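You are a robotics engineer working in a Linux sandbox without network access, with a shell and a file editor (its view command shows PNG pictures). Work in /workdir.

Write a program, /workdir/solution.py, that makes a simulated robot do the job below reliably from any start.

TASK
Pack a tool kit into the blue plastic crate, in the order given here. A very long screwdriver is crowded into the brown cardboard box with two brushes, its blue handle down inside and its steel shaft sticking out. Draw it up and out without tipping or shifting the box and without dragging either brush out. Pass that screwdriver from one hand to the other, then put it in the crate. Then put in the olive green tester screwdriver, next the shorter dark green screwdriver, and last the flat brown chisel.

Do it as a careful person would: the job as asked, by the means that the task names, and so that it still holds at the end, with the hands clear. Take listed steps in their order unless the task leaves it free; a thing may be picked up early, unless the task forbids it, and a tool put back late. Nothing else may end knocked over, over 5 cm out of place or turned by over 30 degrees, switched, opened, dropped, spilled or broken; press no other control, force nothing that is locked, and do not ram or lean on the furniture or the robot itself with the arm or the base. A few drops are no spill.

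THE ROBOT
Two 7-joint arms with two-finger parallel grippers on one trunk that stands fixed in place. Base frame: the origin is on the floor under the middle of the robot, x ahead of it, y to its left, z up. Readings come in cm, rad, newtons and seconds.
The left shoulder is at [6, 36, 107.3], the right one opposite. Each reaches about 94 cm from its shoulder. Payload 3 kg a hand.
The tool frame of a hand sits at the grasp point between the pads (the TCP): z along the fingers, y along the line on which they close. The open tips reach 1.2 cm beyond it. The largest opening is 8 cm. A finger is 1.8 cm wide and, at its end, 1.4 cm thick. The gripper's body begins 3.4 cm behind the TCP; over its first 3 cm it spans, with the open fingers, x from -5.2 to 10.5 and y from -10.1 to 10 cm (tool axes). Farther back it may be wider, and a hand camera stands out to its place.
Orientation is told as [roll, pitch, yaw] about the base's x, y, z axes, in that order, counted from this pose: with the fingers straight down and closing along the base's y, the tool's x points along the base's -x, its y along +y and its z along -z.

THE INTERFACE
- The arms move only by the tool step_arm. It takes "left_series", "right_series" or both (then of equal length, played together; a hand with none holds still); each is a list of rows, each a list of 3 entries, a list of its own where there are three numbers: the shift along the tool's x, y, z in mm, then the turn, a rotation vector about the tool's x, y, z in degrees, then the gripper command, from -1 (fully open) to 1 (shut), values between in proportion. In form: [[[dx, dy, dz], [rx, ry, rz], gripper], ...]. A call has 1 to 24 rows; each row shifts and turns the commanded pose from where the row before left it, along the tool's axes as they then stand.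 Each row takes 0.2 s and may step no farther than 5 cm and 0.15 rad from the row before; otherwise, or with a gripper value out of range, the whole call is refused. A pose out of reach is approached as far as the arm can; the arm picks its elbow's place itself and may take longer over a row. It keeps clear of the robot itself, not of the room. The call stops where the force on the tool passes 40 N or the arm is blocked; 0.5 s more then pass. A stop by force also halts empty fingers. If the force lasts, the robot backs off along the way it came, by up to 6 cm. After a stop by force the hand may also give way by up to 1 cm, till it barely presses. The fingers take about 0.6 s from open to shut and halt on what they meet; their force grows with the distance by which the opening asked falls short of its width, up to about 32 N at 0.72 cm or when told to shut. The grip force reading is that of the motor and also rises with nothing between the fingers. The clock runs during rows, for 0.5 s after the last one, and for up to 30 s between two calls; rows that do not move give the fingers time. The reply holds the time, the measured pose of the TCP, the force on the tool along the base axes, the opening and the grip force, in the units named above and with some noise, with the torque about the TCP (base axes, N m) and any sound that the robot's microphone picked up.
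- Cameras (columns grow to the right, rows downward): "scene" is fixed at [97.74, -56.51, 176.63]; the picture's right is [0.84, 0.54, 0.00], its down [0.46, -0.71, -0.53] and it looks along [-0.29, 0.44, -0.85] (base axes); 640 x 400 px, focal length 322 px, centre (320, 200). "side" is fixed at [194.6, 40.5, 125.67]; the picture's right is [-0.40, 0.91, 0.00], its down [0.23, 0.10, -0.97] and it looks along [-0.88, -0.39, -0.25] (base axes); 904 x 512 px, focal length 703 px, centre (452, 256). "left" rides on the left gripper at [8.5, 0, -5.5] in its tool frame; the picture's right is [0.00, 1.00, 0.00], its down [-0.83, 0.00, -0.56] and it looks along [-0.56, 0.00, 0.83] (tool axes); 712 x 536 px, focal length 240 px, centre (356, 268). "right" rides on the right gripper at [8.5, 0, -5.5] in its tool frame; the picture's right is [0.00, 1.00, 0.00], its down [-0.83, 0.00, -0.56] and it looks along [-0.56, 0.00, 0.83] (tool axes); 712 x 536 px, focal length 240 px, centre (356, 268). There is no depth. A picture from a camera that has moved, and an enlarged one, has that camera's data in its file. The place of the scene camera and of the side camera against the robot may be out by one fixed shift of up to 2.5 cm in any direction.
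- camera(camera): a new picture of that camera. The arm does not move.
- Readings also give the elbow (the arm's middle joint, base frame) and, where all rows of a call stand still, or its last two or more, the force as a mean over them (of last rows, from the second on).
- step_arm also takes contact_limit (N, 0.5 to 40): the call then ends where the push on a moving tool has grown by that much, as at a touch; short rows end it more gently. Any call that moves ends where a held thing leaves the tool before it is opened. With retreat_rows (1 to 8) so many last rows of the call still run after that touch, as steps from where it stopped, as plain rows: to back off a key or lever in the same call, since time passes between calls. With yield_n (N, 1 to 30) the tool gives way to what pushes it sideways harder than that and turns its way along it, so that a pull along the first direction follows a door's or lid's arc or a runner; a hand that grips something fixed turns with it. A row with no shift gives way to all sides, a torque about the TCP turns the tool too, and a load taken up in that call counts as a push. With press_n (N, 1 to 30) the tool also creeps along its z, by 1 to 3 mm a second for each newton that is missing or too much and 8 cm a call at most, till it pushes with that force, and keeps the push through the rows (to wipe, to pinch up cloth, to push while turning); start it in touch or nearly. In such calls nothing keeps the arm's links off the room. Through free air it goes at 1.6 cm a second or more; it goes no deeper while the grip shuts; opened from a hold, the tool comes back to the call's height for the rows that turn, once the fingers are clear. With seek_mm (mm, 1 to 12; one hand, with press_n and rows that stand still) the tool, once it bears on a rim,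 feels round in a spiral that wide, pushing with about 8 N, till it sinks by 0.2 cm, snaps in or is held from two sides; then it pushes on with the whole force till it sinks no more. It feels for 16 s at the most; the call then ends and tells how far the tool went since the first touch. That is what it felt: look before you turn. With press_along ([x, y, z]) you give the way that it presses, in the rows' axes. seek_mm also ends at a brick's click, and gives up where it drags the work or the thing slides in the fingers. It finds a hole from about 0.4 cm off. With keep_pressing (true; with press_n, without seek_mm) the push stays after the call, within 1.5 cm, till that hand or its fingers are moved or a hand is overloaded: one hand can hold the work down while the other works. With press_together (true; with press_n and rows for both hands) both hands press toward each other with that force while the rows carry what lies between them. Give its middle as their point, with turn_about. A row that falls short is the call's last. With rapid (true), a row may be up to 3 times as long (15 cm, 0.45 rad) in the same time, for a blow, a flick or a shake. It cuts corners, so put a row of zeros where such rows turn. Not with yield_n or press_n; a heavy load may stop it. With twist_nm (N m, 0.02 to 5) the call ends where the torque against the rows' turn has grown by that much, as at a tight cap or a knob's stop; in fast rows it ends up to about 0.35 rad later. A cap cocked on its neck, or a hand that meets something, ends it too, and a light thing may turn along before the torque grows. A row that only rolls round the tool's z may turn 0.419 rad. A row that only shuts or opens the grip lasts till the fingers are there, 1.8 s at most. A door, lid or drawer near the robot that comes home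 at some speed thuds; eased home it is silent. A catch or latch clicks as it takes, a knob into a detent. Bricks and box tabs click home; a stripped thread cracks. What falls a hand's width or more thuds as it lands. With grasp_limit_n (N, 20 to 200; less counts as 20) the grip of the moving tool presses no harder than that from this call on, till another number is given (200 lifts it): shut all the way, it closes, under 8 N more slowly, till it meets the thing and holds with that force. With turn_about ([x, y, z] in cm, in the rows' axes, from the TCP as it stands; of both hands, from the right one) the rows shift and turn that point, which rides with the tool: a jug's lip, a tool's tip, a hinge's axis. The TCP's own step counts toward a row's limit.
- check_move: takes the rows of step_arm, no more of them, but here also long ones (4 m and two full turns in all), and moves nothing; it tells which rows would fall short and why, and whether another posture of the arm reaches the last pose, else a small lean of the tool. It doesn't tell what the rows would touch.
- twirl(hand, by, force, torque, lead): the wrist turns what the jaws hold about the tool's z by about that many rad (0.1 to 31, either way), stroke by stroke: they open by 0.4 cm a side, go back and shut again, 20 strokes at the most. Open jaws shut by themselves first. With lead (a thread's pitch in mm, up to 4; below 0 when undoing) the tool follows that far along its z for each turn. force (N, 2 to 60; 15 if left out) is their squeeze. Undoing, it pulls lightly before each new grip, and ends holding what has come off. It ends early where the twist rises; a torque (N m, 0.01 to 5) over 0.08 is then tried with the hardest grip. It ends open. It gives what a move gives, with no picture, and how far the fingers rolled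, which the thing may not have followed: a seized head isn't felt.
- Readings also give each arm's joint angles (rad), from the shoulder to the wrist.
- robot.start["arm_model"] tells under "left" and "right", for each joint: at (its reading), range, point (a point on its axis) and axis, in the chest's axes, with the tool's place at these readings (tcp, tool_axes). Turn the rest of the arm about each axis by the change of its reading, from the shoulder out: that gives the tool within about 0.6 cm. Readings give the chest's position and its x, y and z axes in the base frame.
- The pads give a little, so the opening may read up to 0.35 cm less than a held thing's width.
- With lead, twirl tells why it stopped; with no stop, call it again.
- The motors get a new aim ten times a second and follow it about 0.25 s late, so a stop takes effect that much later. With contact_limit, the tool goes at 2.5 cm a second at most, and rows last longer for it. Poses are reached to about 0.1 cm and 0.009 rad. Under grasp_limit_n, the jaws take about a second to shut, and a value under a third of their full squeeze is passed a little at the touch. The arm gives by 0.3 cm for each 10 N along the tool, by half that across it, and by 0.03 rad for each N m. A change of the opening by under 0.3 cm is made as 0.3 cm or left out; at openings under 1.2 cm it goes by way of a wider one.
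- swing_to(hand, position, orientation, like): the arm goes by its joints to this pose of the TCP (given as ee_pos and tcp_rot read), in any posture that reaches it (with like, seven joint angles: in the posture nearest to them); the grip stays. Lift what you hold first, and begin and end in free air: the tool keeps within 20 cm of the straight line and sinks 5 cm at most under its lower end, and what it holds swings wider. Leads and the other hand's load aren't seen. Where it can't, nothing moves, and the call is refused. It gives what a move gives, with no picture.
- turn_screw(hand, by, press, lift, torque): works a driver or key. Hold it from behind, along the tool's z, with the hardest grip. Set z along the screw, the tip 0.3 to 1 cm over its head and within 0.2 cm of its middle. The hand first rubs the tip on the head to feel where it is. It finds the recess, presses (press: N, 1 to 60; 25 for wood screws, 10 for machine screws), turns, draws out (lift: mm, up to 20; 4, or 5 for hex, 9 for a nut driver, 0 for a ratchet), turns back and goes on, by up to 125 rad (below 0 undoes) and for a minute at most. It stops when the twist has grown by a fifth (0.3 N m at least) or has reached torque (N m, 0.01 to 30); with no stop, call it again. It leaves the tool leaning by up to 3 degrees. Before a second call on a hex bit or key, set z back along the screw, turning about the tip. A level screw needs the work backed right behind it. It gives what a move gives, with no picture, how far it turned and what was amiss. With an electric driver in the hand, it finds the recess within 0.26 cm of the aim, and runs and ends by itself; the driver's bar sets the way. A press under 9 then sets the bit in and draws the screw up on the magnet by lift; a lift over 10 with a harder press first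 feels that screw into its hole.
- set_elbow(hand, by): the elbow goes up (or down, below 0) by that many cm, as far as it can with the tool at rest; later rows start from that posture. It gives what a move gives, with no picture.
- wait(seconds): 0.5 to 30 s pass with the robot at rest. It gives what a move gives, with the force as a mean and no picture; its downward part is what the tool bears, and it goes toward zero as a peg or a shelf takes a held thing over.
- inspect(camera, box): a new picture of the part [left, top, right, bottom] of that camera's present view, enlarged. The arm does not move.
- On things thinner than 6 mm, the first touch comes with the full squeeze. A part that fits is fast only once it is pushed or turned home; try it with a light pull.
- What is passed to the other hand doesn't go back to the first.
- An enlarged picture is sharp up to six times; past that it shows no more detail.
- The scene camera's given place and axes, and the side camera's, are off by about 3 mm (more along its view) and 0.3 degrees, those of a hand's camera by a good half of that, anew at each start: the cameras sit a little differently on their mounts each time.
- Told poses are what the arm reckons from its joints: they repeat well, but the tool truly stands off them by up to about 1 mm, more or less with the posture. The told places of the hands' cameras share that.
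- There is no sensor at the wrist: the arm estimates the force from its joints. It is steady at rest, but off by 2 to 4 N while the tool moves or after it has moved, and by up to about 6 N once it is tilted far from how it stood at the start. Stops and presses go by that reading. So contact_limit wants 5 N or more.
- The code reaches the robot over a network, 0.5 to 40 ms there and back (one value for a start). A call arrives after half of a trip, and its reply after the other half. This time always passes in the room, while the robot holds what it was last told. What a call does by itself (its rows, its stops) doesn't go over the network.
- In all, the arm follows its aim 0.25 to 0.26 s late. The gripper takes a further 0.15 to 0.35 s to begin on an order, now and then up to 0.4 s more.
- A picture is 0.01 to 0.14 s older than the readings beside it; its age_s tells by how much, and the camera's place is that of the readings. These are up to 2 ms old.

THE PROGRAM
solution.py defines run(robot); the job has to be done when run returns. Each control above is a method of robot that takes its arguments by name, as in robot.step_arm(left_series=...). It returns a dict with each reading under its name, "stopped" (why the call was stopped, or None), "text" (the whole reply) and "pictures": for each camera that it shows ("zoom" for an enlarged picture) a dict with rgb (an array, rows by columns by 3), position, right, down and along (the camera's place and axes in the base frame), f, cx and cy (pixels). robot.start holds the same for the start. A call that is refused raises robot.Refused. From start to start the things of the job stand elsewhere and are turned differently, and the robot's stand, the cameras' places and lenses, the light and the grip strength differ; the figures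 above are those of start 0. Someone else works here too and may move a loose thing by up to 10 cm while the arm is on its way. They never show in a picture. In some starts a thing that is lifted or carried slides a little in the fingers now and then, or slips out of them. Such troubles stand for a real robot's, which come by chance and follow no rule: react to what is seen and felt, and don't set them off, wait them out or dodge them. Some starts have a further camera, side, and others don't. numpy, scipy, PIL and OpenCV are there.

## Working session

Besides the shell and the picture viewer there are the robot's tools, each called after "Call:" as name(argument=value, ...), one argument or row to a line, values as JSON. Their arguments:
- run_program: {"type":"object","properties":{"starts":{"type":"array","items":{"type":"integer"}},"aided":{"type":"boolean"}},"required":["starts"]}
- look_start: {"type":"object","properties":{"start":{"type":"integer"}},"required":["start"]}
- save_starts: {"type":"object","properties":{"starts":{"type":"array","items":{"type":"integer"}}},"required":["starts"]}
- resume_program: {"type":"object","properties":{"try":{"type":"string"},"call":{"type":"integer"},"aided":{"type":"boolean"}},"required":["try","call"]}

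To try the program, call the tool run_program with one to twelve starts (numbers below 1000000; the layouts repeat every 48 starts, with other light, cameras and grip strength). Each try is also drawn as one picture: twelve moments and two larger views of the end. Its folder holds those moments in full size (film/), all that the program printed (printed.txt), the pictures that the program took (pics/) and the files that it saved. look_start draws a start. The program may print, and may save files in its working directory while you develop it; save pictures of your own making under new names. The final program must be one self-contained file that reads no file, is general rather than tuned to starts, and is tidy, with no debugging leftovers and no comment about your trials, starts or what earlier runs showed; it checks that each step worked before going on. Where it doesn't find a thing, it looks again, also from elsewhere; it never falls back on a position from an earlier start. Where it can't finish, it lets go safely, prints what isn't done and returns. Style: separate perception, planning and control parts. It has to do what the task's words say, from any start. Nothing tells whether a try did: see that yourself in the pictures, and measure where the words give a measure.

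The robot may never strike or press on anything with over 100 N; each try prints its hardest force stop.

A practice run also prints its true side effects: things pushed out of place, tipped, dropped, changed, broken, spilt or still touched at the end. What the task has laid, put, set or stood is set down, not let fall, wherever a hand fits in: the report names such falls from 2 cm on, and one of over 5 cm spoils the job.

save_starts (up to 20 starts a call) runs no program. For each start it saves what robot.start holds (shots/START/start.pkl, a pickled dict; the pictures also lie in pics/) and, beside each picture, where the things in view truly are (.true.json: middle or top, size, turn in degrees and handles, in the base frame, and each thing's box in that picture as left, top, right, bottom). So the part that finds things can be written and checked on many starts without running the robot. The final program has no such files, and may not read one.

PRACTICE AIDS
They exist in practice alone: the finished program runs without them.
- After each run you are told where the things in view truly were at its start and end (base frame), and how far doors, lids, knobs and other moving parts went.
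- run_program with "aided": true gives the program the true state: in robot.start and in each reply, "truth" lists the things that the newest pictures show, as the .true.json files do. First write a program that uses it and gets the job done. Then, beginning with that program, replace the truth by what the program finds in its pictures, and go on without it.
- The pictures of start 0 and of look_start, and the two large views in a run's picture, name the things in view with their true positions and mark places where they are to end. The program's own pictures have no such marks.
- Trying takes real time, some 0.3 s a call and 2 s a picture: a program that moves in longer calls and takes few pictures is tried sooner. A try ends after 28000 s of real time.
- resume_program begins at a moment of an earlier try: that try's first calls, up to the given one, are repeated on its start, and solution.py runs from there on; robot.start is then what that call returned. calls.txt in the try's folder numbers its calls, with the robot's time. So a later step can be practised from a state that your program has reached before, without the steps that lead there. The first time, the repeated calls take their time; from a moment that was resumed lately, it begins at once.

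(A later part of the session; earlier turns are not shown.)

```bash
cd /workdir && cat src/a_models.py
```

```text
"""Packs a tool kit into the blue crate with two arms.

Parts: geometry and models, perception, planning, control, and the job itself.
Lengths are in cm, angles in rad, poses are 4x4 matrices in the base frame.
"""
import itertools
from contextlib import suppress
from dataclasses import dataclass, replace

import cv2
import numpy as np
from scipy import ndimage, spatial
from scipy.sparse import csgraph
from scipy.spatial.transform import Rotation

# =============================================================================
# Geometry and models
# =============================================================================

EX, EY, EZ = np.eye(3)
FINGERS_DOWN = np.diag([-1.0, 1.0, -1.0])
OTHER = {"left": "right", "right": "left"}
SIDE = {"left": 1.0, "right": -1.0}

CRATE_SIZE = np.array([40.0, 30.0, 17.0])
CRATE_WALL = 1.9
CRATE_FLOOR = 1.2
BOX_SIZE = np.array([17.0, 13.0, 15.0])

FULL_OPENING = 8.0
TIP_REACH = 1.2
PAD_HALF_WIDTH = 0.9
PAD_THICKNESS = 1.4
CAMERA_PLACE = np.array([8.5, 0.0, -5.5])
CAMERA_AIM = np.array([-0.56, 0.0, 0.83])


class Setback(Exception):
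    """A step did not work; the job may look again and retry it."""


class Halt(Exception):
    """The job cannot go on."""


def dot(a, b):
    return np.einsum("...k,...k->...", a, b)[..., None]


def unit(v):
    return v / np.maximum(np.sqrt(dot(v, v)), 1e-9)


def wrap(angle):
    return (angle + np.pi) % (2 * np.pi) - np.pi


def spin(axis, angle=1.0):
    """Rotation matrices about an axis, or from rotation vectors."""
    vec = np.asarray(axis, float) * np.asarray(angle, float)[..., None]
    return Rotation.from_rotvec(vec.reshape(-1, 3)).as_matrix().reshape(vec.shape + (3,))


def pose(rot=np.eye(3), pos=(0.0, 0.0, 0.0)):
    rot, pos = np.asarray(rot, float), np.asarray(pos, float)
    out = np.zeros(np.broadcast_shapes(rot.shape[:-2], pos.shape[:-1]) + (4, 4))
    out[..., :3, :3], out[..., :3, 3], out[..., 3, 3] = rot, pos, 1.0
    return out


def shifted(T, by):
    return pose(T[..., :3, :3], T[..., :3, 3] + by)


def inverse(T):
    return np.linalg.inv(T)


def carry(T, points):
    """Points (m, 3) of the frame(s) T, told in the outer frame."""
    return points @ np.swapaxes(T[..., :3, :3], -1, -2) + T[..., None, :3, 3]


def heading(T):
    return np.arctan2(T[..., 1, 0], T[..., 0, 0])


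def gap(A, B):
    """Distance and angle between two poses."""
    turn = Rotation.from_matrix(A[:3, :3].T @ B[:3, :3]).magnitude()
    return np.linalg.norm(A[:3, 3] - B[:3, 3]), turn


def hand_pose(pos, yaw=0.0, pitch=0.0):
    return pose(spin(EZ, yaw) @ spin(EY, pitch) @ FINGERS_DOWN, pos)


def coordinates(T):
    """A hand's pose as position, tilt (two numbers) and yaw; paths are straight in these."""
    tilt = unit(np.cross(-EZ, T[:3, 2])) * np.arccos(np.clip(-T[2, 2], -1, 1))
    return np.r_[T[:3, 3], tilt[:2], heading(spin(-tilt) @ T[:3, :3] @ FINGERS_DOWN)]


def from_coordinates(c):
    return pose(spin(c[..., [3, 4, 5]] * (1, 1, 0)) @ spin(EZ, c[..., 5]) @ FINGERS_DOWN, c[..., :3])


def leg_size(a, b):
    """The distance and, at most, the angle between two sets of coordinates."""
    step = b - a
    turn = np.linalg.norm(step[..., 3:5], axis=-1) + np.abs(step[..., 5])
    return np.stack([np.linalg.norm(step[..., :3], axis=-1), turn], -1)


def combinations(*axes):
    """Every combination of the values, as one flat array for each axis."""
    return [g.ravel() for g in np.meshgrid(*axes, indexing="ij")]


def corners(low, high):
    return np.array(list(itertools.product(*zip(low, high))), float)


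def chain(a, b, radius, step=None):
    """Balls (x, y, z, radius) that fill a rod from a to b."""
    a, b = np.asarray(a, float), np.asarray(b, float)
    count = int(np.ceil(np.linalg.norm(b - a) / (step or max(radius, 0.8)))) + 1
    return np.c_[np.linspace(a, b, count), np.full(count, radius)]


def finger_balls():
    """The shut fingers, in the tool frame."""
    balls = []
    for side, x in itertools.product((-1, 1), (-0.3, 0.3)):
        balls.append(chain((x, side * 0.7, 0.5), (x, side * 0.7, -0.6), 0.7, 1.1))
        balls.append(chain((x, side * 1.4, -1.5), (x, side * 1.9, -3.0), 0.8, 1.6))
    return np.vstack(balls)


def palm_balls():
    """The gripper's body, its camera and the flange, in the tool frame."""
    balls = [chain((0, -8, z), (0, 8, z), 2.3) for z in (-5.8, -8.2, -10.6)]
    balls += [chain((0, -4, z), (0, 4, z), 3.1) for z in (-6.7, -9.0)]
    for x in (-1.0, 1.0):
        balls.append(chain((x, -9, -4.6), (x, 9, -4.6), 1.2, 1.5))
        for y in (-1.0, 1.0):
            balls.append(chain((x, 9.1 * y, -6.0), (x, 9.1 * y, -11.7), 1.2, 1.5))
        balls.append(chain((-4.2, x, -5.3), (-4.2, x, -7.6), 1.05))
    balls.append(chain((8.7, 0, -5.8), (8.8, 0, -6.4), 2.0))
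    balls.append(chain((7.0, 0, -7.2), (3.0, 0, -9.2), 0.9, 1.5))
    balls.append(chain((0, -6.8, -13), (0, 6.8, -13), 2.7))
    balls.append(chain((0, 0, -13.2), (0, 0, -24), 4.7, 2.7))
    return np.vstack(balls)


FINGERS = len(finger_balls())
HAND = np.vstack([finger_balls(), palm_balls()])


def hand_balls(opening):
    """The fingers, then the palm, in the tool frame."""
    spread = np.zeros(HAND.shape)
    spread[:FINGERS, 1] = np.sign(HAND[:FINGERS, 1]) / 2
    return HAND + spread * np.asarray(opening)[..., None, None]


def place_balls(T, balls):
    """Balls (m, 4) of the frame(s) T, told in the outer frame."""
    mapping = np.zeros(T.shape[:-2] + (5, 4))
    mapping[..., [0, 1, 2, 4], :3], mapping[..., 3, 3] = np.swapaxes(T[..., :3, :], -1, -2), 1.0
    return np.concatenate([balls, np.ones_like(balls[..., :1])], -1) @ mapping


def fingertip_depth(rot, opening):
    """How far the fingertips reach below the TCP when the hand is turned by rot."""
    x, y, z = np.moveaxis(rot[..., 2, :], -1, 0)
    return PAD_HALF_WIDTH * np.abs(x) + (opening / 2 + PAD_THICKNESS) * np.abs(y) - TIP_REACH * z


class Arm:
    """The posture that an arm takes, with its elbow up, for poses of its hand."""
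    FOLDED = 34.0
    ELBOW = -4

    def __init__(self, hand, model, chest):
        points = carry(chest, np.array(model["point"]))
        axes = np.array(model["axis"]) @ chest[:3, :3].T
        tcp = chest @ pose(np.array(model["tool_axes"]).T, model["tcp"])
        self.inward = SIDE[hand]
        self.shoulder, elbow, wrist = points[[1, 3, 4]]
        self.upper, self.fore = np.linalg.norm([elbow - self.shoulder, wrist - elbow], axis=1)
        self.crank = np.arccos(abs(unit(wrist - elbow) @ axes[4]))
        x, y, z = (wrist - tcp[:3, 3]) @ tcp[:3, :3]
        self.back, self.aside = -z, np.hypot(x, y)
        low, high = model["range"][6]
        way = np.sign(axes[6] @ tcp[:3, 2])
        self.roll_middle = np.arctan2(y, x) - way * ((low + high) / 2 - model["at"][6])
        self.roll_range = (high - low) / 2

    def posture(self, T):
        """The balls of the arm, and how far it is from the limits of reach, roll and wrist (cm)."""
        z = T[..., :3, 2]
        neck = T[..., :3, 3] - z * self.back
        forearm = line = unit(neck - self.shoulder)
        flex = np.inf
        for _ in range(4):
            lead = forearm + 0.1 * line
            offset = unit(z * dot(lead, z) - lead)
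            wrist = neck + offset * self.aside
            span = np.linalg.norm(wrist - self.shoulder, axis=-1, keepdims=True)
            line = (wrist - self.shoulder) / span
            up = unit(EZ - line * line[..., 2:])
            bend = np.arccos(np.clip((self.fore ** 2 + span ** 2 - self.upper ** 2) / (2 * self.fore * span), -1, 1))
            forearm = line * np.cos(bend + self.crank) - up * np.sin(bend + self.crank)
            flex = np.minimum(flex, dot(np.cross(z, forearm), np.cross(line, up)))
        elbow = wrist - self.fore * (line * np.cos(bend) - up * np.sin(bend))
        hinge = np.cross(offset, z)
        bulge = hinge * self.inward
        roll = np.arctan2(dot(offset, T[..., :3, 1]), dot(offset, T[..., :3, 0]))
        limits = np.concatenate([np.minimum(2 * (self.upper + self.fore - span), (span - self.FOLDED) / 4),
                                 10 * (self.roll_range - np.abs(wrap(roll - self.roll_middle))) - 1.5,
                                 10 * flex - 2.3], -1)
        rods = ((neck, wrist, 4.8, 4), (wrist - bulge * 0.8, wrist + bulge * 8, 4.9, 5),
                (wrist + bulge * 8 - forearm * 4, wrist + bulge * 5 - forearm * 18, 4.7, 4),
                (wrist - forearm * 20, wrist - forearm * 34, 6.2, 4), (elbow, self.shoulder, 9.0, 4))
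        centres = np.concatenate([np.linspace(a, np.broadcast_to(b, a.shape), n, axis=-2) for a, b, _, n in rods], -2)
        radii = np.concatenate([np.full(n, radius) for _, _, radius, n in rods])
        return np.concatenate([centres, np.broadcast_to(radii[:, None], centres.shape[:-1] + (1,))], -1), limits

    def body(self, T, opening=FULL_OPENING):
        """The balls of the hand and the arm."""
        return np.concatenate([place_balls(T, hand_balls(opening)), self.posture(T)[0]], -2)


@dataclass(frozen=True)
class Tool:
    """A tool of the kit. Its frame sits on its axis at the butt, x toward the tip."""
    name: str
    colour: str
    profile: tuple      # (distance from the butt, half width)
    handle: float       # length of the coloured part
    lying: float        # height of the butt's axis when the tool lies
    slope: float        # dip of the axis toward the tip when it lies
    balance: float      # distance of the centre of mass from the butt
    grips: tuple        # stretches (from, to, width) at which it may be held
    flat: bool = False

    @property
    def length(self):
        return self.profile[-1][0]

    def radius(self, s):
        return np.interp(s, *zip(*self.profile))

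    def grip_near(self, s):
        """The nearest place to s at which the tool may be held, and its width there."""
        start, end, width = np.array(self.grips).T
        stretch = np.searchsorted((end[:-1] + start[1:]) / 2, s)
        return np.clip(s, start[stretch], end[stretch]), width[stretch]

    def imbalance(self, s):
        """A cost for holding the tool at s; far from its centre of mass it sags between the fingers."""
        lever = np.abs(s - self.balance)
        return 4 * (lever / self.length) ** 2 + (lever / 9) ** 4

    def distance(self, T, points):
        """Signed distance of points to the tool at the pose T."""
        x, y, z = local_axes(points, T)
        s = np.clip(x, 0, self.length)
        return np.sqrt((x - s) ** 2 + y * y + z * z) - self.radius(s)

    def balls(self):
        s = np.linspace(0, self.length, int(self.length / 0.9))
        r = np.full_like(s, self.lying) if self.flat else self.radius(s)
        s = np.clip(s, r, self.length - r)
        offsets = (-1, 1) if self.flat else (0,)
        return np.vstack([np.c_[s, k * (self.radius(s) - r), 0 * s, r] for k in offsets])

    def lying_at(self, middle, yaw, level):
        """The pose of the tool lying on a level with its middle over (x, y)."""
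        rot = spin(EZ, yaw) @ spin(EY, self.slope)
        butt = np.asarray(middle)[..., :2] - rot[..., :2, 0] * self.length / 2
        return pose(rot, np.concatenate([butt, np.full_like(butt[..., :1], level + self.lying)], -1))

    def point(self, T, s=None):
        """The point of the axis at s from the butt; the middle if s is left out."""
        s = self.length / 2 if s is None else np.asarray(s)[..., None]
        return T[..., :3, 3] + T[..., :3, 0] * s


LONG = Tool("long screwdriver", "blue",
            ((0, 1.05), (0.5, 1.52), (1.3, 1.52), (2.0, 1.15), (6.8, 1.55), (7.9, 1.05),
             (8.9, 1.2), (9.4, 0.95), (9.8, 0.7), (9.9, 0.33), (36.8, 0.33)),
            9.4, 1.65, 0.035, 11.0, ((2.4, 5.9, 2.9), (12.0, 28.0, 0.65)))
TESTER = Tool("tester screwdriver", "olive",
              ((0, 0.42), (0.3, 0.68), (4.6, 0.7), (5.2, 0.46), (5.9, 0.56), (6.4, 0.3),
               (6.5, 0.18), (11.8, 0.18)), 6.4, 0.71, 0.0, 4.0, ((1.5, 4.2, 1.35),))
SHORT = Tool("short screwdriver", "green",
             ((0, 0.45), (0.3, 0.72), (4.0, 0.76), (4.6, 0.5), (5.2, 0.62), (5.6, 0.35),
              (5.7, 0.17), (10.2, 0.17)), 5.6, 0.76, 0.0, 3.3, ((1.4, 3.6, 1.45),))
CHISEL = Tool("chisel", "brown", ((0, 1.05), (10.2, 1.05)), 10.2, 0.55, 0.0, 5.1,
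              ((3.0, 7.2, 2.15),), flat=True)
KIT = (LONG, TESTER, SHORT, CHISEL)


@dataclass
class Hold:
    """A tool in a hand; grip is the tool's pose in the hand's frame."""
    hand: str
    tool: Tool
    grip: np.ndarray

    @property
    def place(self):
        """How far from the butt the fingers hold the tool."""
        return -dot(self.grip[..., :3, 3], self.grip[..., :3, 0])[..., 0]

    @property
    def width(self):
        return self.tool.grip_near(self.place)[1]

    @property
    def lever(self):
        """How far the tool's farther end is from the fingers."""
        return np.maximum(self.place, self.tool.length - self.place)

    def balls(self, tcp, swing=0.0):
        """The tool's balls, swollen by what a swing about the fingers would sweep."""
        balls = place_balls(tcp @ self.grip, self.tool.balls())
        if swing:
            balls[..., 3] += swing * np.linalg.norm(balls[..., :3] - tcp[..., None, :3, 3], axis=-1)
        return balls

    def ends(self):
        return self.tool.point(self.grip, [0, self.tool.length])


def local_axes(points, T):
    """The x, y and z of points in the frame T."""
    local = T[:3, :3].T @ points.reshape(-1, 3).T - (T[:3, 3] @ T[:3, :3])[:, None]
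    return local.astype(np.float32).reshape((3,) + points.shape[:-1])


def corner_distance(a, b):
    """Signed distance to the region in which two signed distances are both negative."""
    return np.sqrt(np.maximum(a, 0) ** 2 + np.maximum(b, 0) ** 2) + np.minimum(np.maximum(a, b), 0)


def block_distance(points, T, size, wall=np.inf):
    """Signed distance to a block that stands on the origin of T, or to its four walls."""
    x, y, z = local_axes(points, T)
    x, y = np.abs(x) - float(size[0] / 2), np.abs(y) - float(size[1] / 2)
    return corner_distance(np.maximum(corner_distance(x, y), -np.maximum(x, y) - wall), z - float(size[2]))


def within(points, T, size, margin=0.0):
    """Whether points lie over the footprint of a block."""
    x, y, _ = local_axes(points, T)
    return (np.abs(x) < size[0] / 2 + margin) & (np.abs(y) < size[1] / 2 + margin)


class Room:
    """What is known of the bench and of the things on it."""
    CELL = 0.6

    def __init__(self, level, outline, crate, box, clutter):
        self.level, self.outline, self.crate, self.box, self.clutter = level, outline, crate, box, clutter
        self.tools = {}
        self.origin = np.array([*outline.min(0) - 5, level])
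        shape = np.ceil(np.array([*np.ptp(outline, axis=0) + 10, 50]) / self.CELL).astype(int)
        free = np.ones(shape, bool)
        cells = np.round((clutter - self.origin) / self.CELL).astype(int)
        free[tuple(cells[((cells > 0) & (cells < shape - 1)).all(1)].T)] = False
        self.field = np.full(shape, 99, np.float32)
        if not free.all():
            self.field[:] = ndimage.distance_transform_edt(free, self.CELL)

    def distance(self, points):
        """Distance to the crate's walls, the box and the clutter."""
        cells = (local_axes(points, pose(pos=self.origin)) / self.CELL + 0.5).astype(int)
        out = np.minimum(self.field.take(np.ravel_multi_index(cells, self.field.shape, mode="clip")),
                         block_distance(points, self.crate, CRATE_SIZE, CRATE_WALL))
        if self.box is not None:
            out = np.minimum(out, block_distance(points, self.box, BOX_SIZE))
        return out

    def relevel(self, by):
        """Raises the bench with all that is on it."""
        self.level += by
        self.origin[2] += by
        for T in (self.crate, self.box, *self.tools.values()):
            if T is not None:
                T[2, 3] += by

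    def move_crate(self, T):
        """Puts the crate at a new pose, with the tools that are in it."""
        for tool, lying in self.tools.items():
            if self.in_crate(tool.point(lying)):
                self.tools[tool] = T @ inverse(self.crate) @ lying
        self.crate = T

    def tool_distance(self, points, but):
        """Distance to the tools that lie about, all but one."""
        out = np.full(points.shape[:-1], 99.0)
        for tool, T in self.tools.items():
            if tool is not but:
                out = np.minimum(out, tool.distance(T, points))
        return out

    def in_crate(self, points):
        return within(points, self.crate, CRATE_SIZE, -CRATE_WALL / 2)

    def floor(self, points):
        """Height of the surface under the points."""
        return self.level + CRATE_FLOOR * self.in_crate(points)

    def inland(self, points):
        """How far the points lie inside the bench's edge."""
        edges = unit(np.roll(self.outline, -1, 0) - self.outline)
        normals = np.c_[-edges[:, 1], edges[:, 0]]
        return (points[..., :2] @ normals.T - (self.outline * normals).sum(1)).min(-1)
```

```bash
cd /workdir && cat src/b_perception.py
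```

```text
# =============================================================================
# Perception
# =============================================================================

def ramp(x, low, high):
    return np.clip((x - low) / (high - low), 0, 1)


def sample(image, pixels):
    """Bilinear values of an image at pixels (..., 2)."""
    grid = pixels.reshape(pixels.shape[0], -1, 2).astype(np.float32)
    values = cv2.remap(image, grid, None, cv2.INTER_LINEAR, borderMode=cv2.BORDER_CONSTANT)
    return values.reshape(pixels.shape[:-1] + image.shape[2:])


def chroma(log_rgb):
    """Green against magenta, and blue against red, of logarithmic RGB values (..., 3)."""
    r, g, b = np.moveaxis(log_rgb, -1, 0)
    return 2 * g - r - b, b - r


def colour_match(log_rgb, name):
    """How well white-balanced logarithmic RGB values fit a colour, from 0 to 1."""
    green, blue = chroma(log_rgb)
    if name == "blue":
        return ramp(blue, 0.22, 0.45) * ramp(green, 0.05, -0.08)
    if name == "deep blue":
        return ramp(blue, 0.78, 1.04)
    if name == "green":
        return ramp(green, 0.08, 0.24) * ramp(blue, 0.05, 0.17)
    if name == "olive":
        return ramp(green, 0.08, 0.2) * ramp(blue, 0.19, 0.07)
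    return ramp(green, -0.06, 0.0) * ramp(green, 0.2, 0.12) * ramp(blue, 0.02, -0.08)


def colour_cast(view):
    """A camera's tint, taken from the grey surfaces that fill most of a wide view."""
    tints = np.c_[chroma(view.log[::4, ::4][view.clear[::4, ::4] > 0])]
    grey = np.array([0.05, -0.2])
    for radius in (0.35, 0.25, 0.15, 0.12, 0.12):
        distances = np.linalg.norm(tints - grey, axis=1)
        grey = np.median(tints[distances <= max(radius, np.percentile(distances, 5))], axis=0)
    return np.array([-grey[1], grey[0], grey[1]], np.float32) / 2


class View:
    """A picture with its camera, and a mask of the pixels that the robot does not hide."""

    def __init__(self, picture, cast=0.0):
        self.rgb = np.asarray(picture["rgb"])
        self.eye = np.asarray(picture["position"], float)
        self.focal = float(picture["f"])
        lens = [[self.focal, 0, picture["cx"] - 0.5], [0, self.focal, picture["cy"] - 0.5], [0, 0, 1]]
        self.matrix = np.array(lens) @ np.array([picture[k] for k in ("right", "down", "along")])
        self.size = self.rgb.shape[1::-1]
        self.log = np.log(cv2.GaussianBlur(self.rgb.astype(np.float32), (0, 0), 0.7) + 12) - cast
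        self.clear = np.ones(self.rgb.shape[:2], np.float32)

    def project(self, points):
        p = (points - self.eye) @ self.matrix.T
        return p[..., :2] / np.maximum(p[..., 2:], 0.05)

    def depth(self, points):
        return (points - self.eye) @ self.matrix[2]

    def homography(self, z):
        """Maps (x, y) on the level z to pixels."""
        return self.matrix @ np.array([[1, 0, -self.eye[0]], [0, 1, -self.eye[1]], [0, 0, z - self.eye[2]]])

    def blank_solid(self, mask, points):
        """Clears from a mask what the convex solid with these corners covers."""
        a, b = (points[k] for k in np.triu_indices(len(points), 1))
        da, db = self.depth(a) - 0.5, self.depth(b) - 0.5
        cut = da * db < 0
        crossings = a[cut] + (b - a)[cut] * (da[cut] / (da - db)[cut])[:, None]
        ahead = np.vstack([points[self.depth(points) >= 0.5], crossings])
        if len(ahead) > 2:
            pixels = np.clip(self.project(ahead), -2e4, 2e4).astype(np.int32)
            cv2.fillConvexPoly(mask, cv2.convexHull(pixels), 0)

    def blank_balls(self, mask, balls):
        balls = balls[self.depth(balls[:, :3]) > balls[:, 3]]
        rays = balls[:, :3] - self.eye
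        depths = self.depth(balls[:, :3])
        radii = self.focal * balls[:, 3] * np.linalg.norm(rays, axis=1) / depths ** 2
        for (u, v), radius in zip(self.project(balls[:, :3]), radii):
            if abs(u) < 4000 and abs(v) < 4000 and radius < 1500:
                cv2.circle(mask, (int(u), int(v)), int(radius) + 1, 0, -1)

    def blank_hand(self, tcp, opening):
        """Masks the hand that carries this camera."""
        self.blank_solid(self.clear, carry(tcp, corners((-2.2, -10.2, -6), (2.2, 10.2, -3.4))))
        for side in (-1, 1):
            y = opening / 2
            pad = corners((-1.05, y - 0.15, -0.7), (1.05, y + 1.55, 1.3))
            root = corners((-1.2, y + 0.9, -3.6), (1.2, y + 2.8, -2.2))
            for solid in (pad, np.vstack([pad[::2], root])):
                self.blank_solid(self.clear, carry(tcp, solid * (1, side, 1)))

    def open_to_bench(self, room):
        """The mask of pixels in which neither robot, walls, box nor clutter hide the bench."""
        mask = self.clear.copy()
        high = CRATE_SIZE * (0.5, 0.5, 1)
        for axis, side in itertools.product((0, 1), (-1, 1)):
            low = -high * (1, 1, 0)
            low[axis] = high[axis] - CRATE_WALL
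            self.blank_solid(mask, carry(room.crate, corners(low, high) * (side, side, 1)))
        if room.box is not None:
            high = BOX_SIZE * (0.5, 0.5, 1)
            self.blank_solid(mask, carry(room.box, corners(-high * (1, 1, 0), high)))
        points = room.clutter[::1 + len(room.clutter) // 6000]
        self.blank_balls(mask, np.c_[points, np.full(len(points), 0.5)])
        return mask


class Chart:
    """A grid of square cells on a level; rows run along y, columns along x."""

    def __init__(self, low, high, cell):
        self.low, self.cell = np.asarray(low, float), cell
        self.size = tuple(np.ceil((np.asarray(high) - low) / cell).astype(int))

    def warp(self, view, image, z):
        to_level = [[self.cell, 0, self.low[0]], [0, self.cell, self.low[1]], [0, 0, 1]]
        out = cv2.warpPerspective(image, view.homography(z) @ to_level, self.size,
                                  flags=cv2.INTER_LINEAR | cv2.WARP_INVERSE_MAP)
        out[view.depth(self.points(z)) < 1] = 0
        return out

    def points(self, z):
        rows, columns = np.indices(self.size[::-1])
        return np.dstack([self.place(np.dstack([columns, rows])), np.full(rows.shape, z)])

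    def place(self, cells):
        return self.low + np.asarray(cells) * self.cell

    def count(self, points):
        cells = np.round((points[:, :2] - self.low) / self.cell).astype(int)
        cells = cells[((cells >= 0) & (cells < self.size)).all(1)]
        counts = np.zeros(self.size[::-1], np.float32)
        np.add.at(counts, (cells[:, 1], cells[:, 0]), 1)
        return counts

    def mean_over(self, image, offsets):
        """For each cell, the mean of an image at the given (x, y) offsets from it."""
        reach = int(np.abs(offsets).max() / self.cell) + 2
        kernel = Chart((-reach * self.cell,) * 2, ((reach + 0.5) * self.cell,) * 2, self.cell).count(offsets)
        return cv2.filter2D(image, -1, kernel / kernel.sum(), borderType=cv2.BORDER_CONSTANT)


def rectangle_sides(length, width, yaw, step=0.2):
    """Points along the two long and the two short sides of a rectangle."""
    rot = spin(EZ, yaw)[:2, :2]
    along, across = (np.arange(step / 2, d, step) - d / 2 for d in (length, width))
    sides = [np.c_[along, np.full_like(along, k * width / 2)] for k in (-1, 1)]
    sides += [np.c_[np.full_like(across, k * length / 2), across] for k in (-1, 1)]
    return [side @ rot.T for side in sides]


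# ---- depth ------------------------------------------------------------------

def stereo_cloud(centre, around, planes=96):
    """Points and their colours, from a view and four views shifted crosswise round it."""
    def detail(view):
        return view.log - cv2.GaussianBlur(view.log, (0, 0), 4)

    def window(image):
        return cv2.blur(cv2.transform(image, np.ones((1, 3), np.float32)), (7, 7))

    nearness = np.linspace(1 / (centre.eye[2] + 30), 1 / 15, planes)
    own = detail(centre)
    own_power = window(own * own) + 3e-4
    layers = [np.dstack([detail(view), view.clear]) for view in around]
    agreement = np.empty((planes,) + centre.clear.shape, np.float16)
    for k, z in enumerate(centre.eye[2] - 1 / nearness):
        scores = []
        for view, layer in zip(around, layers):
            moved = cv2.warpPerspective(layer, view.homography(z) @ inverse(centre.homography(z)),
                                        centre.size, flags=cv2.INTER_LINEAR | cv2.WARP_INVERSE_MAP)
            seen = cv2.cvtColor(moved, cv2.COLOR_RGBA2RGB)
            score = 2 * window(own * seen) / (own_power + window(seen * seen))
            scores.append(np.where(moved[..., 3] > 0.99, score, -1))
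        agreement[k] = (np.maximum(scores[0], scores[2]) + np.maximum(scores[1], scores[3])) / 2
    peak = np.clip(agreement.argmax(0), 1, planes - 2)
    below, best, above = (np.take_along_axis(agreement, peak[None] + d, 0)[0].astype(float) for d in (-1, 0, 1))
    plane = peak + np.clip(0.5 * (below - above) / np.minimum(below - 2 * best + above, -1e-6), -0.5, 0.5)
    rival = np.full(best.shape, -1.0)
    for k in range(planes):
        rival = np.maximum(rival, np.where(np.abs(peak - k) > 3, agreement[k], -1))
    sure = (best > 0.65) & (best - rival > 0.12) & (peak < planes - 2) & (centre.clear > 0)
    patches = np.where(sure, plane * 16, -16).astype(np.int16)
    cv2.filterSpeckles(patches, -16, 60, 12)
    v, u = np.nonzero(patches > 0)
    rays = np.c_[u, v, np.ones(len(u))] @ inverse(centre.matrix).T
    drop = 1 / np.interp(plane[v, u], np.arange(planes), nearness)
    downward = rays[:, 2] < -0.25 * np.linalg.norm(rays, axis=1)
    points = centre.eye + rays * (drop / np.maximum(-rays[:, 2], 1e-3))[:, None]
    return points[downward], centre.log[v, u][downward]


def find_bench(points):
    """The bench's level and its outline, counter-clockwise."""
    counts, edges = np.histogram(points[:, 2], np.arange(40, 105, 0.5))
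    level = edges[ndimage.uniform_filter1d(counts, 3).argmax()]
    for _ in range(3):
        level = np.median(points[np.abs(points[:, 2] - level) < 1.2, 2])
    chart = Chart((20, -80), (125, 80), 1.0)
    filled = chart.count(points[np.abs(points[:, 2] - level) < 1.0]) > 3
    labels, _ = ndimage.label(ndimage.binary_dilation(filled, iterations=2))
    filled &= np.bincount(labels[filled], minlength=labels.max() + 1)[labels] > 60
    if filled.sum() < 200:
        raise Setback("the bench was not found")
    cells = np.argwhere(filled)[:, ::-1].astype(np.int32)
    return level, chart.place(cv2.convexHull(cells, clockwise=False)[:, 0])


def find_rim(points, length, width):
    """Middle, yaw and covered share of the rectangle that runs best through the points."""
    chart = Chart((30, -70), (135, 75), 0.25)
    filled = np.minimum(cv2.GaussianBlur(np.minimum(chart.count(points), 2), (0, 0), 1.3), 0.8) / 0.8
    best = (-1.0, None, None)
    for yaw in np.radians(np.arange(0, 180, 1.5)):
        score = chart.mean_over(filled, np.vstack(rectangle_sides(length, width, yaw)))
        score -= 0.5 * chart.mean_over(filled, np.vstack(rectangle_sides(length + 3, width + 3, yaw)))
        _, top, _, cell = cv2.minMaxLoc(score)
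        if top > best[0]:
            best = (top, chart.place(cell), yaw)
    return best


def find_clutter(points, level, crate, box):
    """Points that fill all else that stands on the bench or reaches over it."""
    points = points[(points[:, 2] > level + 2.8) & (points[:, 2] < level + 45)]
    points = points[block_distance(points, crate, CRATE_SIZE) > 2.0]
    if box is not None:
        points = points[block_distance(points, box, BOX_SIZE) > 1.3]
    cells, counts = np.unique(np.round(points / Room.CELL).astype(int), axis=0, return_counts=True)
    cells = cells[counts > 1]
    if not len(cells):
        return np.empty((0, 3))
    index = tuple(((cells - cells.min(0)) // 2).T)
    grid = np.zeros(np.max(index, axis=1) + 1, bool)
    grid[index] = True
    group = ndimage.label(grid, np.ones((3, 3, 3)))[0][index]
    points = cells[np.bincount(group)[group] > 12] * Room.CELL
    overhanging = points[:, 2] > level + BOX_SIZE[2] - 3
    bottom = np.where(overhanging, points[:, 2] - 1.8, level)
    columns = [points[points[:, 2] - d >= bottom] - d * EZ for d in np.arange(0, BOX_SIZE[2], Room.CELL)]
    return np.unique(np.round(np.vstack(columns), 2), axis=0)


def build_room(points, colours, views):
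    """The room's model from a stereo cloud and the views that it came from."""
    level, outline = find_bench(points)
    height = points[:, 2] - level
    blue = colour_match(colours, "blue") > 0.5
    rim = blue & (np.abs(height - CRATE_SIZE[2] + 1) < 2.5)
    share, middle, yaw = find_rim(points[rim], *CRATE_SIZE[:2] - CRATE_WALL)
    if share < 0.25:
        raise Setback("the crate was not found")
    crate = pose(spin(EZ, yaw), (*middle, level))
    crate, share = fit_crate(views, crate)
    if not share > 0.3:
        raise Setback("the crate's outline does not fit")
    loose = ~(blue & within(points, crate, CRATE_SIZE, 4.0))
    handle = points[loose & blue & (height < 5)]
    if len(handle):
        loose &= (height > 5) | (spatial.cKDTree(handle).query(points, distance_upper_bound=2.0)[0] > 2.0)
    rim = loose & ~blue & (np.abs(height - BOX_SIZE[2] + 0.4) < 1.2)
    share, middle, yaw = find_rim(points[rim], *BOX_SIZE[:2] - 0.6)
    box = pose(spin(EZ, yaw), (*middle, level)) if share > 0.3 else None
    return Room(level, outline, crate, box, find_clutter(points[loose], level, crate, box))


# ---- outline fitting --------------------------------------------------------

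LEAST_EDGES, LEAST_SCORE, SURE_SCORE = 0.28, 0.33, 0.45
STEPS = 41
MIDDLE = STEPS // 2


@dataclass
class Outline:
    """Points on a thing's outline as seen from one eye."""
    points: np.ndarray
    normals: np.ndarray
    parts: np.ndarray     # which side or end each point belongs to
    tinted: np.ndarray    # whether the thing's own colour lies just inside the point


def contrast(difference):
    return np.linalg.norm(difference, axis=-1) + 1.5 * np.std(difference, axis=-1)


def edge_profiles(view, mask, line, colour, reach):
    """How much each outline point looks like an edge at each shift along its normal,
    and whether the point is in view."""
    rays = line.points - view.eye
    half = np.maximum(0.9 * np.linalg.norm(rays, axis=1)[:, None] / view.focal, max(reach / 18, 0.05))
    tangents = unit(np.cross(line.normals, rays))[:, None]
    shifts = np.linspace(-reach, reach, STEPS)

    def look(image, across):
        places = line.points[:, None] + line.normals[:, None] * (shifts + across)[..., None]
        return sum(sample(image, view.project(places + tangents * d)) for d in (-0.15, 0, 0.15)) / 3

    step = contrast(look(view.log, -half) - look(view.log, half))
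    edge = step / (step + 0.18)
    if line.tinted.any():
        inner, outer = (colour_match(look(view.log, side * 1.6 * half), colour) for side in (-1, 1))
        edge = np.where(line.tinted[:, None], (edge + np.maximum(inner - outer, 0)) / 2, edge)
    clear = look(mask, 0 * half) > 0.99
    return edge * clear, clear[:, MIDDLE] & (view.depth(line.points) > 1)


def fit_outline(views, masks, outline, colour, T, pivot, freedoms, reaches):
    """Moves the pose T within its freedoms till its outline lies on the pictures' edges.

    A freedom is a shift and a turn about the pivot, sized to the range that is searched."""
    freedoms = np.asarray(freedoms, float)
    trials = np.random.default_rng(0).normal(0, 0.45, (1500, len(freedoms)))
    for reach in reaches:
        scale = reach / reaches[0]
        tables, slopes = [], []
        for view, mask in zip(views, masks):
            line = outline(T, view.eye)
            edge, seen = edge_profiles(view, mask, line, colour, reach)
            tables.append(edge[seen])
            slopes.append((np.c_[line.normals, np.cross(line.points - pivot, line.normals)] @ freedoms.T)[seen])
        table, slope = np.vstack(tables), np.vstack(slopes) * scale / reach * MIDDLE
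        table[:, [0, -1]] = 0
        best = np.zeros(len(freedoms))
        for spread in (1.0, 0.35, 0.12):
            tried = np.vstack([best, best + trials * spread])
            index = np.clip(np.rint(tried @ slope.T).astype(int) + MIDDLE, 0, STEPS - 1)
            total = table[np.arange(len(table)), index].sum(1)
            best = tried[np.argmax(total - 0.01 * total.max() * (tried ** 2).sum(1))]
        move = best * scale @ freedoms
        T = pose(spin(move[3:]), pivot + move[:3]) @ shifted(T, -pivot)
        pivot = pivot + move[:3]
    return T


def outline_match(views, masks, outline, colour, T, slack):
    """For each part of an outline that is in view, how far its edges stand out from
    their surroundings; and the share of the outline that the first view shows."""
    shifts = np.linspace(-1.2, 1.2, STEPS)
    parts, matches, shown = [], [], []
    for view, mask in zip(views, masks):
        line = outline(T, view.eye)
        edge, seen = edge_profiles(view, mask, line, colour, 1.2)
        match = edge[:, np.abs(shifts) < slack].max(1) - 0.7 * edge[:, shifts > slack + 0.4].mean(1)
        parts.append(line.parts[seen])
        matches.append(match[seen])
        shown.append(seen.mean())
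    parts, matches = np.concatenate(parts), np.concatenate(matches)
    return {k: matches[parts == k].mean() for k in np.unique(parts) if np.sum(parts == k) > 2}, shown[0]


def level_freedoms(T, along, across, turn):
    forward = spin(EZ, heading(T))
    return [np.r_[forward[:, 0] * along, 0, 0, 0], np.r_[forward[:, 1] * across, 0, 0, 0],
            np.r_[0, 0, 0, EZ * turn]]


def crate_outline(T, eye):
    """The crate's outer edges as they stand against the bench: the rim's, or the foot's."""
    local_eye = (eye - T[:3, 3]) @ T[:3, :3]
    points, normals = [], []
    for axis, side in itertools.product((0, 1), (-1, 1)):
        outward, along = np.eye(3)[axis] * side, np.eye(3)[1 - axis]
        half = CRATE_SIZE[axis] / 2
        if local_eye @ outward - half < 0.04 * (local_eye[2] - CRATE_SIZE[2]):
            middle = outward * half + EZ * (CRATE_SIZE[2] - 0.4)
        else:
            middle = outward * (half - 0.3) + 0.4 * EZ
        line = middle + np.linspace(-1, 1, 20)[:, None] * along * (CRATE_SIZE[1 - axis] / 2 - 3.5)
        across = unit(np.cross(along, line - local_eye))
        points.append(line)
        normals.append(across * np.sign(across @ outward)[:, None])
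    return Outline(carry(T, np.vstack(points)), np.vstack(normals) @ T[:3, :3].T,
                   np.repeat(np.arange(4), 20), np.ones(80, bool))


def crate_match(views, T, masks=None):
    """How well the crate fits at T; 0 if too little of it is in view."""
    match, _ = outline_match(views, masks or [view.clear for view in views], crate_outline, "blue", T, 0.55)
    ends, sides = ([m for k, m in match.items() if k // 2 == axis] for axis in (0, 1))
    return min(np.mean(ends), np.mean(sides)) if ends and sides else 0.0


def fit_crate(views, T, rise=0.0):
    """The crate's pose near T, its height free by rise, and how well it fits."""
    freedoms = level_freedoms(T, 2.0, 2.0, 0.08) + [np.r_[EZ * rise, 0, 0, 0]]
    T = fit_outline(views, [view.clear for view in views], crate_outline, "blue", T, T[:3, 3], freedoms, (2.0, 1.5))
    return T, crate_match(views, T)


def seek_crate(view, T, span, turn=0.0, rise=0.0):
    """The crate's pose within a span and a turn of T, and how well it fits."""
    shifts = np.linspace(-span, span, int(span) + 1)
    starts = [T @ pose(spin(EZ, yaw), (x, y, 0)) for x, y, yaw
              in zip(*combinations(shifts, shifts, np.linspace(-turn, turn, int(turn / 0.06) + 1)))]
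    starts.sort(key=lambda start: -crate_match([view], start))
    return max((fit_crate([view], start, rise) for start in starts[:12]), key=lambda fit: fit[1])


def follow_crate(view, earlier, T):
    """The crate's new pose if it has left the pose T, at which an earlier view of the same camera shows it."""
    masks = [view.clear * earlier.clear]
    if crate_match([view], T, masks) >= crate_match([earlier], T, masks) - 0.3:
        return None
    moved, match = seek_crate(view, T, 11, 0.36)
    fresh = match > max(0.5, crate_match([earlier], moved, masks) + 0.3)
    return moved if fresh and np.dot(gap(moved, T), (1, 20)) > 1.5 else None


def end_on(eye, tool, T):
    """Whether an eye sees a tool's handle so nearly from one end that its place along the axis is lost."""
    return abs(unit(tool.point(T, tool.handle / 2) - eye) @ T[:3, 0]) > 0.8


def tool_outline(tool):
    """A function that gives a tool's outline. Its parts: the two sides, the ends, the shaft."""
    s = np.linspace(0.4, tool.handle - 0.3, 22)
    if not tool.flat:
        s = np.r_[s, np.linspace(tool.handle + 0.8, tool.length - 0.6, 10 + int(tool.length / 3))]
    widening = (tool.radius(s + 0.2) - tool.radius(s - 0.2)) / 0.4

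    def outline(T, eye):
        axis = T[:3, 0]
        centres = tool.point(T, np.r_[s, 0, tool.handle]) + T[:3, 2] * tool.lying * tool.flat
        rays = unit(centres - eye)
        across = unit(np.cross(axis, rays))
        ahead = np.cross(rays, across)
        spoke = T[:3, 1] * np.sign(across @ T[:3, 1])[:, None] if tool.flat else across
        points, normals, parts = [], [], []
        for part, side in enumerate((-1, 1)):
            points.append(centres[:-2] + side * spoke[:-2] * tool.radius(s)[:, None])
            normals.append(unit(side * across[:-2] - ahead[:-2] * widening[:, None]))
            parts.append(np.where(s < tool.handle, part, 3))
        for k, side, radius in ((-2, -1, tool.radius(0)), (-1, 1, tool.radius(tool.handle))):
            if end_on(eye, tool, T):
                continue
            bulge = 0 if tool.flat else radius * abs(rays[k] @ axis)
            spread = np.linspace(-0.6, 0.6, 6)[:, None] * spoke[k] * radius
            points.append(centres[k] + side * ahead[k] * bulge + spread)
            normals.append(np.tile(side * ahead[k], (6, 1)))
            parts.append(np.full(6, 2))
        parts = np.concatenate(parts)
        return Outline(np.vstack(points), np.vstack(normals), parts, (parts < 3) & (not tool.flat))

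    return outline


@dataclass
class Sighting:
    pose: np.ndarray
    score: float      # how well the part in view fits, in outline and in colour
    edges: float      # how well its outline alone fits
    shown: float      # the share of the outline that is in view


def fit_tool(view, mask, tool, T, freedoms, reaches, pivot):
    outline = tool_outline(tool)
    T = fit_outline([view], [mask], outline, tool.colour, T, pivot, freedoms, reaches)
    match, shown = outline_match([view], [mask], outline, tool.colour, T, 0.2)
    if not match:
        return Sighting(T, 0.0, 0.0, 0.0)
    spine = tool.point(T, np.linspace(0.1, 0.9, 12) * tool.handle)
    skin = view.project(np.vstack([spine + T[:3, 1] * k * tool.radius(2.0) for k in (-0.5, 0, 0.5)]))
    tint = colour_match(sample(view.log, skin), tool.colour)[sample(mask, skin) > 0.99]
    tint = ramp(tint.mean(), 0.3, 0.7) if len(tint) > 5 else 1.0
    edges = np.mean(list(match.values()))
    return Sighting(T, tint * (edges + min(match.values())) / 2, edges, shown)


def as_seen(tool, in_crate):
    """The tool with the colour that tells it from the ground that it lies on."""
    return replace(tool, colour="deep blue") if in_crate and tool.colour == "blue" else tool


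def fit_lying(view, mask, room, tool, T):
    freedoms = level_freedoms(T, 0.0 if end_on(view.eye, tool, T) else 1.6, 1.0, 2.5 / tool.length)
    return fit_tool(view, mask, as_seen(tool, room.in_crate(tool.point(T))), T, freedoms, (1.6, 0.8, 0.4),
                    tool.point(T, tool.handle / 2))


# ---- finding the tools ------------------------------------------------------

def handle_guesses(tool, view, mask, chart, z):
    """Middles and headings of the tool, from patches of its handle's colour."""
    patch = chart.warp(view, colour_match(view.log, tool.colour) * mask, z) > 0.5
    patch = cv2.morphologyEx(patch.astype(np.uint8), cv2.MORPH_CLOSE, np.ones((3, 3)))
    patch = cv2.morphologyEx(patch, cv2.MORPH_OPEN, np.ones((3, 3)))
    count, labels, stats, _ = cv2.connectedComponentsWithStats(patch)
    share = stats[:, cv2.CC_STAT_AREA] * chart.cell ** 2 / (tool.handle * 2 * tool.radius(tool.handle / 2))
    fitting = [k for k in range(1, count) if 0.25 < share[k] < 2.5]
    for k in sorted(fitting, key=lambda k: abs(np.log(share[k])))[:3]:
        points = chart.place(np.argwhere(labels == k)[:, ::-1])
        axis = np.linalg.eigh(np.cov(points.T))[1][:, 1]
        for way in (axis, -axis):
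            yield points.mean(0) + way * (tool.length - tool.handle) / 2, np.arctan2(way[1], way[0])


def bar_guesses(tool, view, mask, chart, z):
    """Middles and headings of the tool, from calm rectangles of its size with edges all round."""
    layers = np.dstack([chart.warp(view, view.log, z), chart.warp(view, mask, z)])
    length, half = int(tool.length / chart.cell), round(tool.radius(0) / chart.cell)
    side = int(np.hypot(*chart.size))
    found = []
    for degrees in range(0, 180, 3):
        turn = cv2.getRotationMatrix2D((chart.size[0] / 2, chart.size[1] / 2), degrees, 1)
        turn[:, 2] += (side - np.array(chart.size)) / 2
        turned = cv2.warpAffine(layers, turn, (side, side))
        steps = []
        for axis, window in ((0, (5, 1)), (1, (1, 5))):
            smooth = cv2.blur(turned, window)
            before, after = np.roll(smooth, 1, axis), np.roll(smooth, -1, axis)
            step = np.sqrt(cv2.transform((after - before) ** 2, np.float32([[1, 1, 1, 0]])))
            steps.append(step / (step + 0.12) * (np.minimum(before[..., 3], after[..., 3]) > 0.99))
        lines, ends = cv2.blur(steps[0], (length, 1)), cv2.blur(steps[1], (1, 2 * half))
        ridge, ends = cv2.dilate(lines, np.ones((3, 1))), cv2.dilate(ends, np.ones((1, 3)))
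        score = np.minimum(np.roll(ridge, half, 0), np.roll(ridge, -half, 0))
        score += 0.4 * np.minimum(np.roll(ends, length // 2, 1), np.roll(ends, -(length // 2), 1))
        score -= 0.5 * (ridge + np.roll(lines, 2 * half, 0) + np.roll(lines, -2 * half, 0))
        _, top, _, cell = cv2.minMaxLoc(score)
        found.append((top, chart.place(cv2.invertAffineTransform(turn) @ (*cell, 1)), np.radians(degrees)))
    chosen = []
    for _, middle, yaw in sorted(found, key=lambda row: -row[0]):
        if len(chosen) < 5 and all(np.linalg.norm(middle - other) > 2.5 for other, _ in chosen):
            chosen.append((middle, yaw))
    return chosen


def search_chart(view, mask, room, centre, span):
    """A chart of the part of the bench within span of the centre that a view shows, or None."""
    coarse = Chart(np.asarray(centre[:2]) - span, np.asarray(centre[:2]) + span, 1.0)
    points = coarse.points(room.level)
    points = points[(coarse.warp(view, mask, room.level) > 0.99) & (room.inland(points) > -4)]
    return Chart(points.min(0)[:2] - 1, points.max(0)[:2] + 1, 0.15) if len(points) > 20 else None


def sight_tool(views, room, tool, centre, span):
    """Sightings of a tool that lies on the bench or in the crate, the best first."""
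    sightings = []
    for view in views:
        mask = view.open_to_bench(room)
        chart = search_chart(view, mask, room, centre, span)
        if chart is None:
            continue
        guess = bar_guesses if tool.flat else handle_guesses
        z = room.floor(centre) + tool.lying * (1 + tool.flat)
        for looks in dict.fromkeys([tool, as_seen(tool, True)]):
            for middle, yaw in guess(looks, view, mask, chart, z):
                T = tool.lying_at(middle, yaw, room.floor(np.r_[middle, 0]))
                if room.inland(middle) > -2 and not end_on(view.eye, tool, T):
                    sightings.append(fit_lying(view, mask, room, tool, T))
    spine = np.linspace(0, tool.handle, 7)
    sightings = [s for s in sightings
                 if s.shown > 0.4 and np.median(room.tool_distance(tool.point(s.pose, spine), tool)) > 0.2]
    return sorted(sightings, key=lambda s: -s.score * min(s.shown + 0.3, 1))


def sight_again(view, room, tool, T):
    """Sightings of a tool that is expected at T; the one there comes first if it is sure."""
    there = fit_lying(view, view.open_to_bench(room), room, tool, T)
    if there.score > SURE_SCORE and there.shown > 0.15:
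        return [there]
    others = sight_tool([view], room, tool, tool.point(T), 17)
    return sorted(others + [there] * bool(there.shown > 0.15), key=lambda s: -s.score)


def sight_held(view, hold, tcp):
    """A sighting, in a view from the side, of a held tool that may have slid or swung between the fingers."""
    tool, expected, closing = hold.tool, tcp @ hold.grip, tcp[:3, 1]
    step = 1.6 / hold.lever
    slides, swings = combinations(np.arange(-2, 3) * 2.0, np.arange(-int(0.9 / step), int(0.9 / step) + 1) * step)
    oddness = np.hypot(slides / 2.5, swings / 0.25)
    best, best_merit = None, -np.inf
    for k in np.argsort(oddness):
        if best and best_merit > SURE_SCORE and oddness[k] > 0.6:
            break
        T = pose(spin(closing, swings[k]), tcp[:3, 3]) @ shifted(expected, expected[:3, 0] * slides[k] - tcp[:3, 3])
        freedoms = [np.r_[T[:3, 0] * 1.5, 0, 0, 0], np.r_[np.cross(T[:3, 0], closing) * 0.8, 0, 0, 0],
                    np.r_[0, 0, 0, closing * step]]
        sighting = fit_tool(view, view.clear, tool, T, freedoms, (1.5, 0.7, 0.4), tcp[:3, 3])
        merit = sighting.score * min(sighting.shown / 0.3, 1) - 0.02 * oddness[k]
        if merit > best_merit:
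            best, best_merit = sighting, merit
    return best
```

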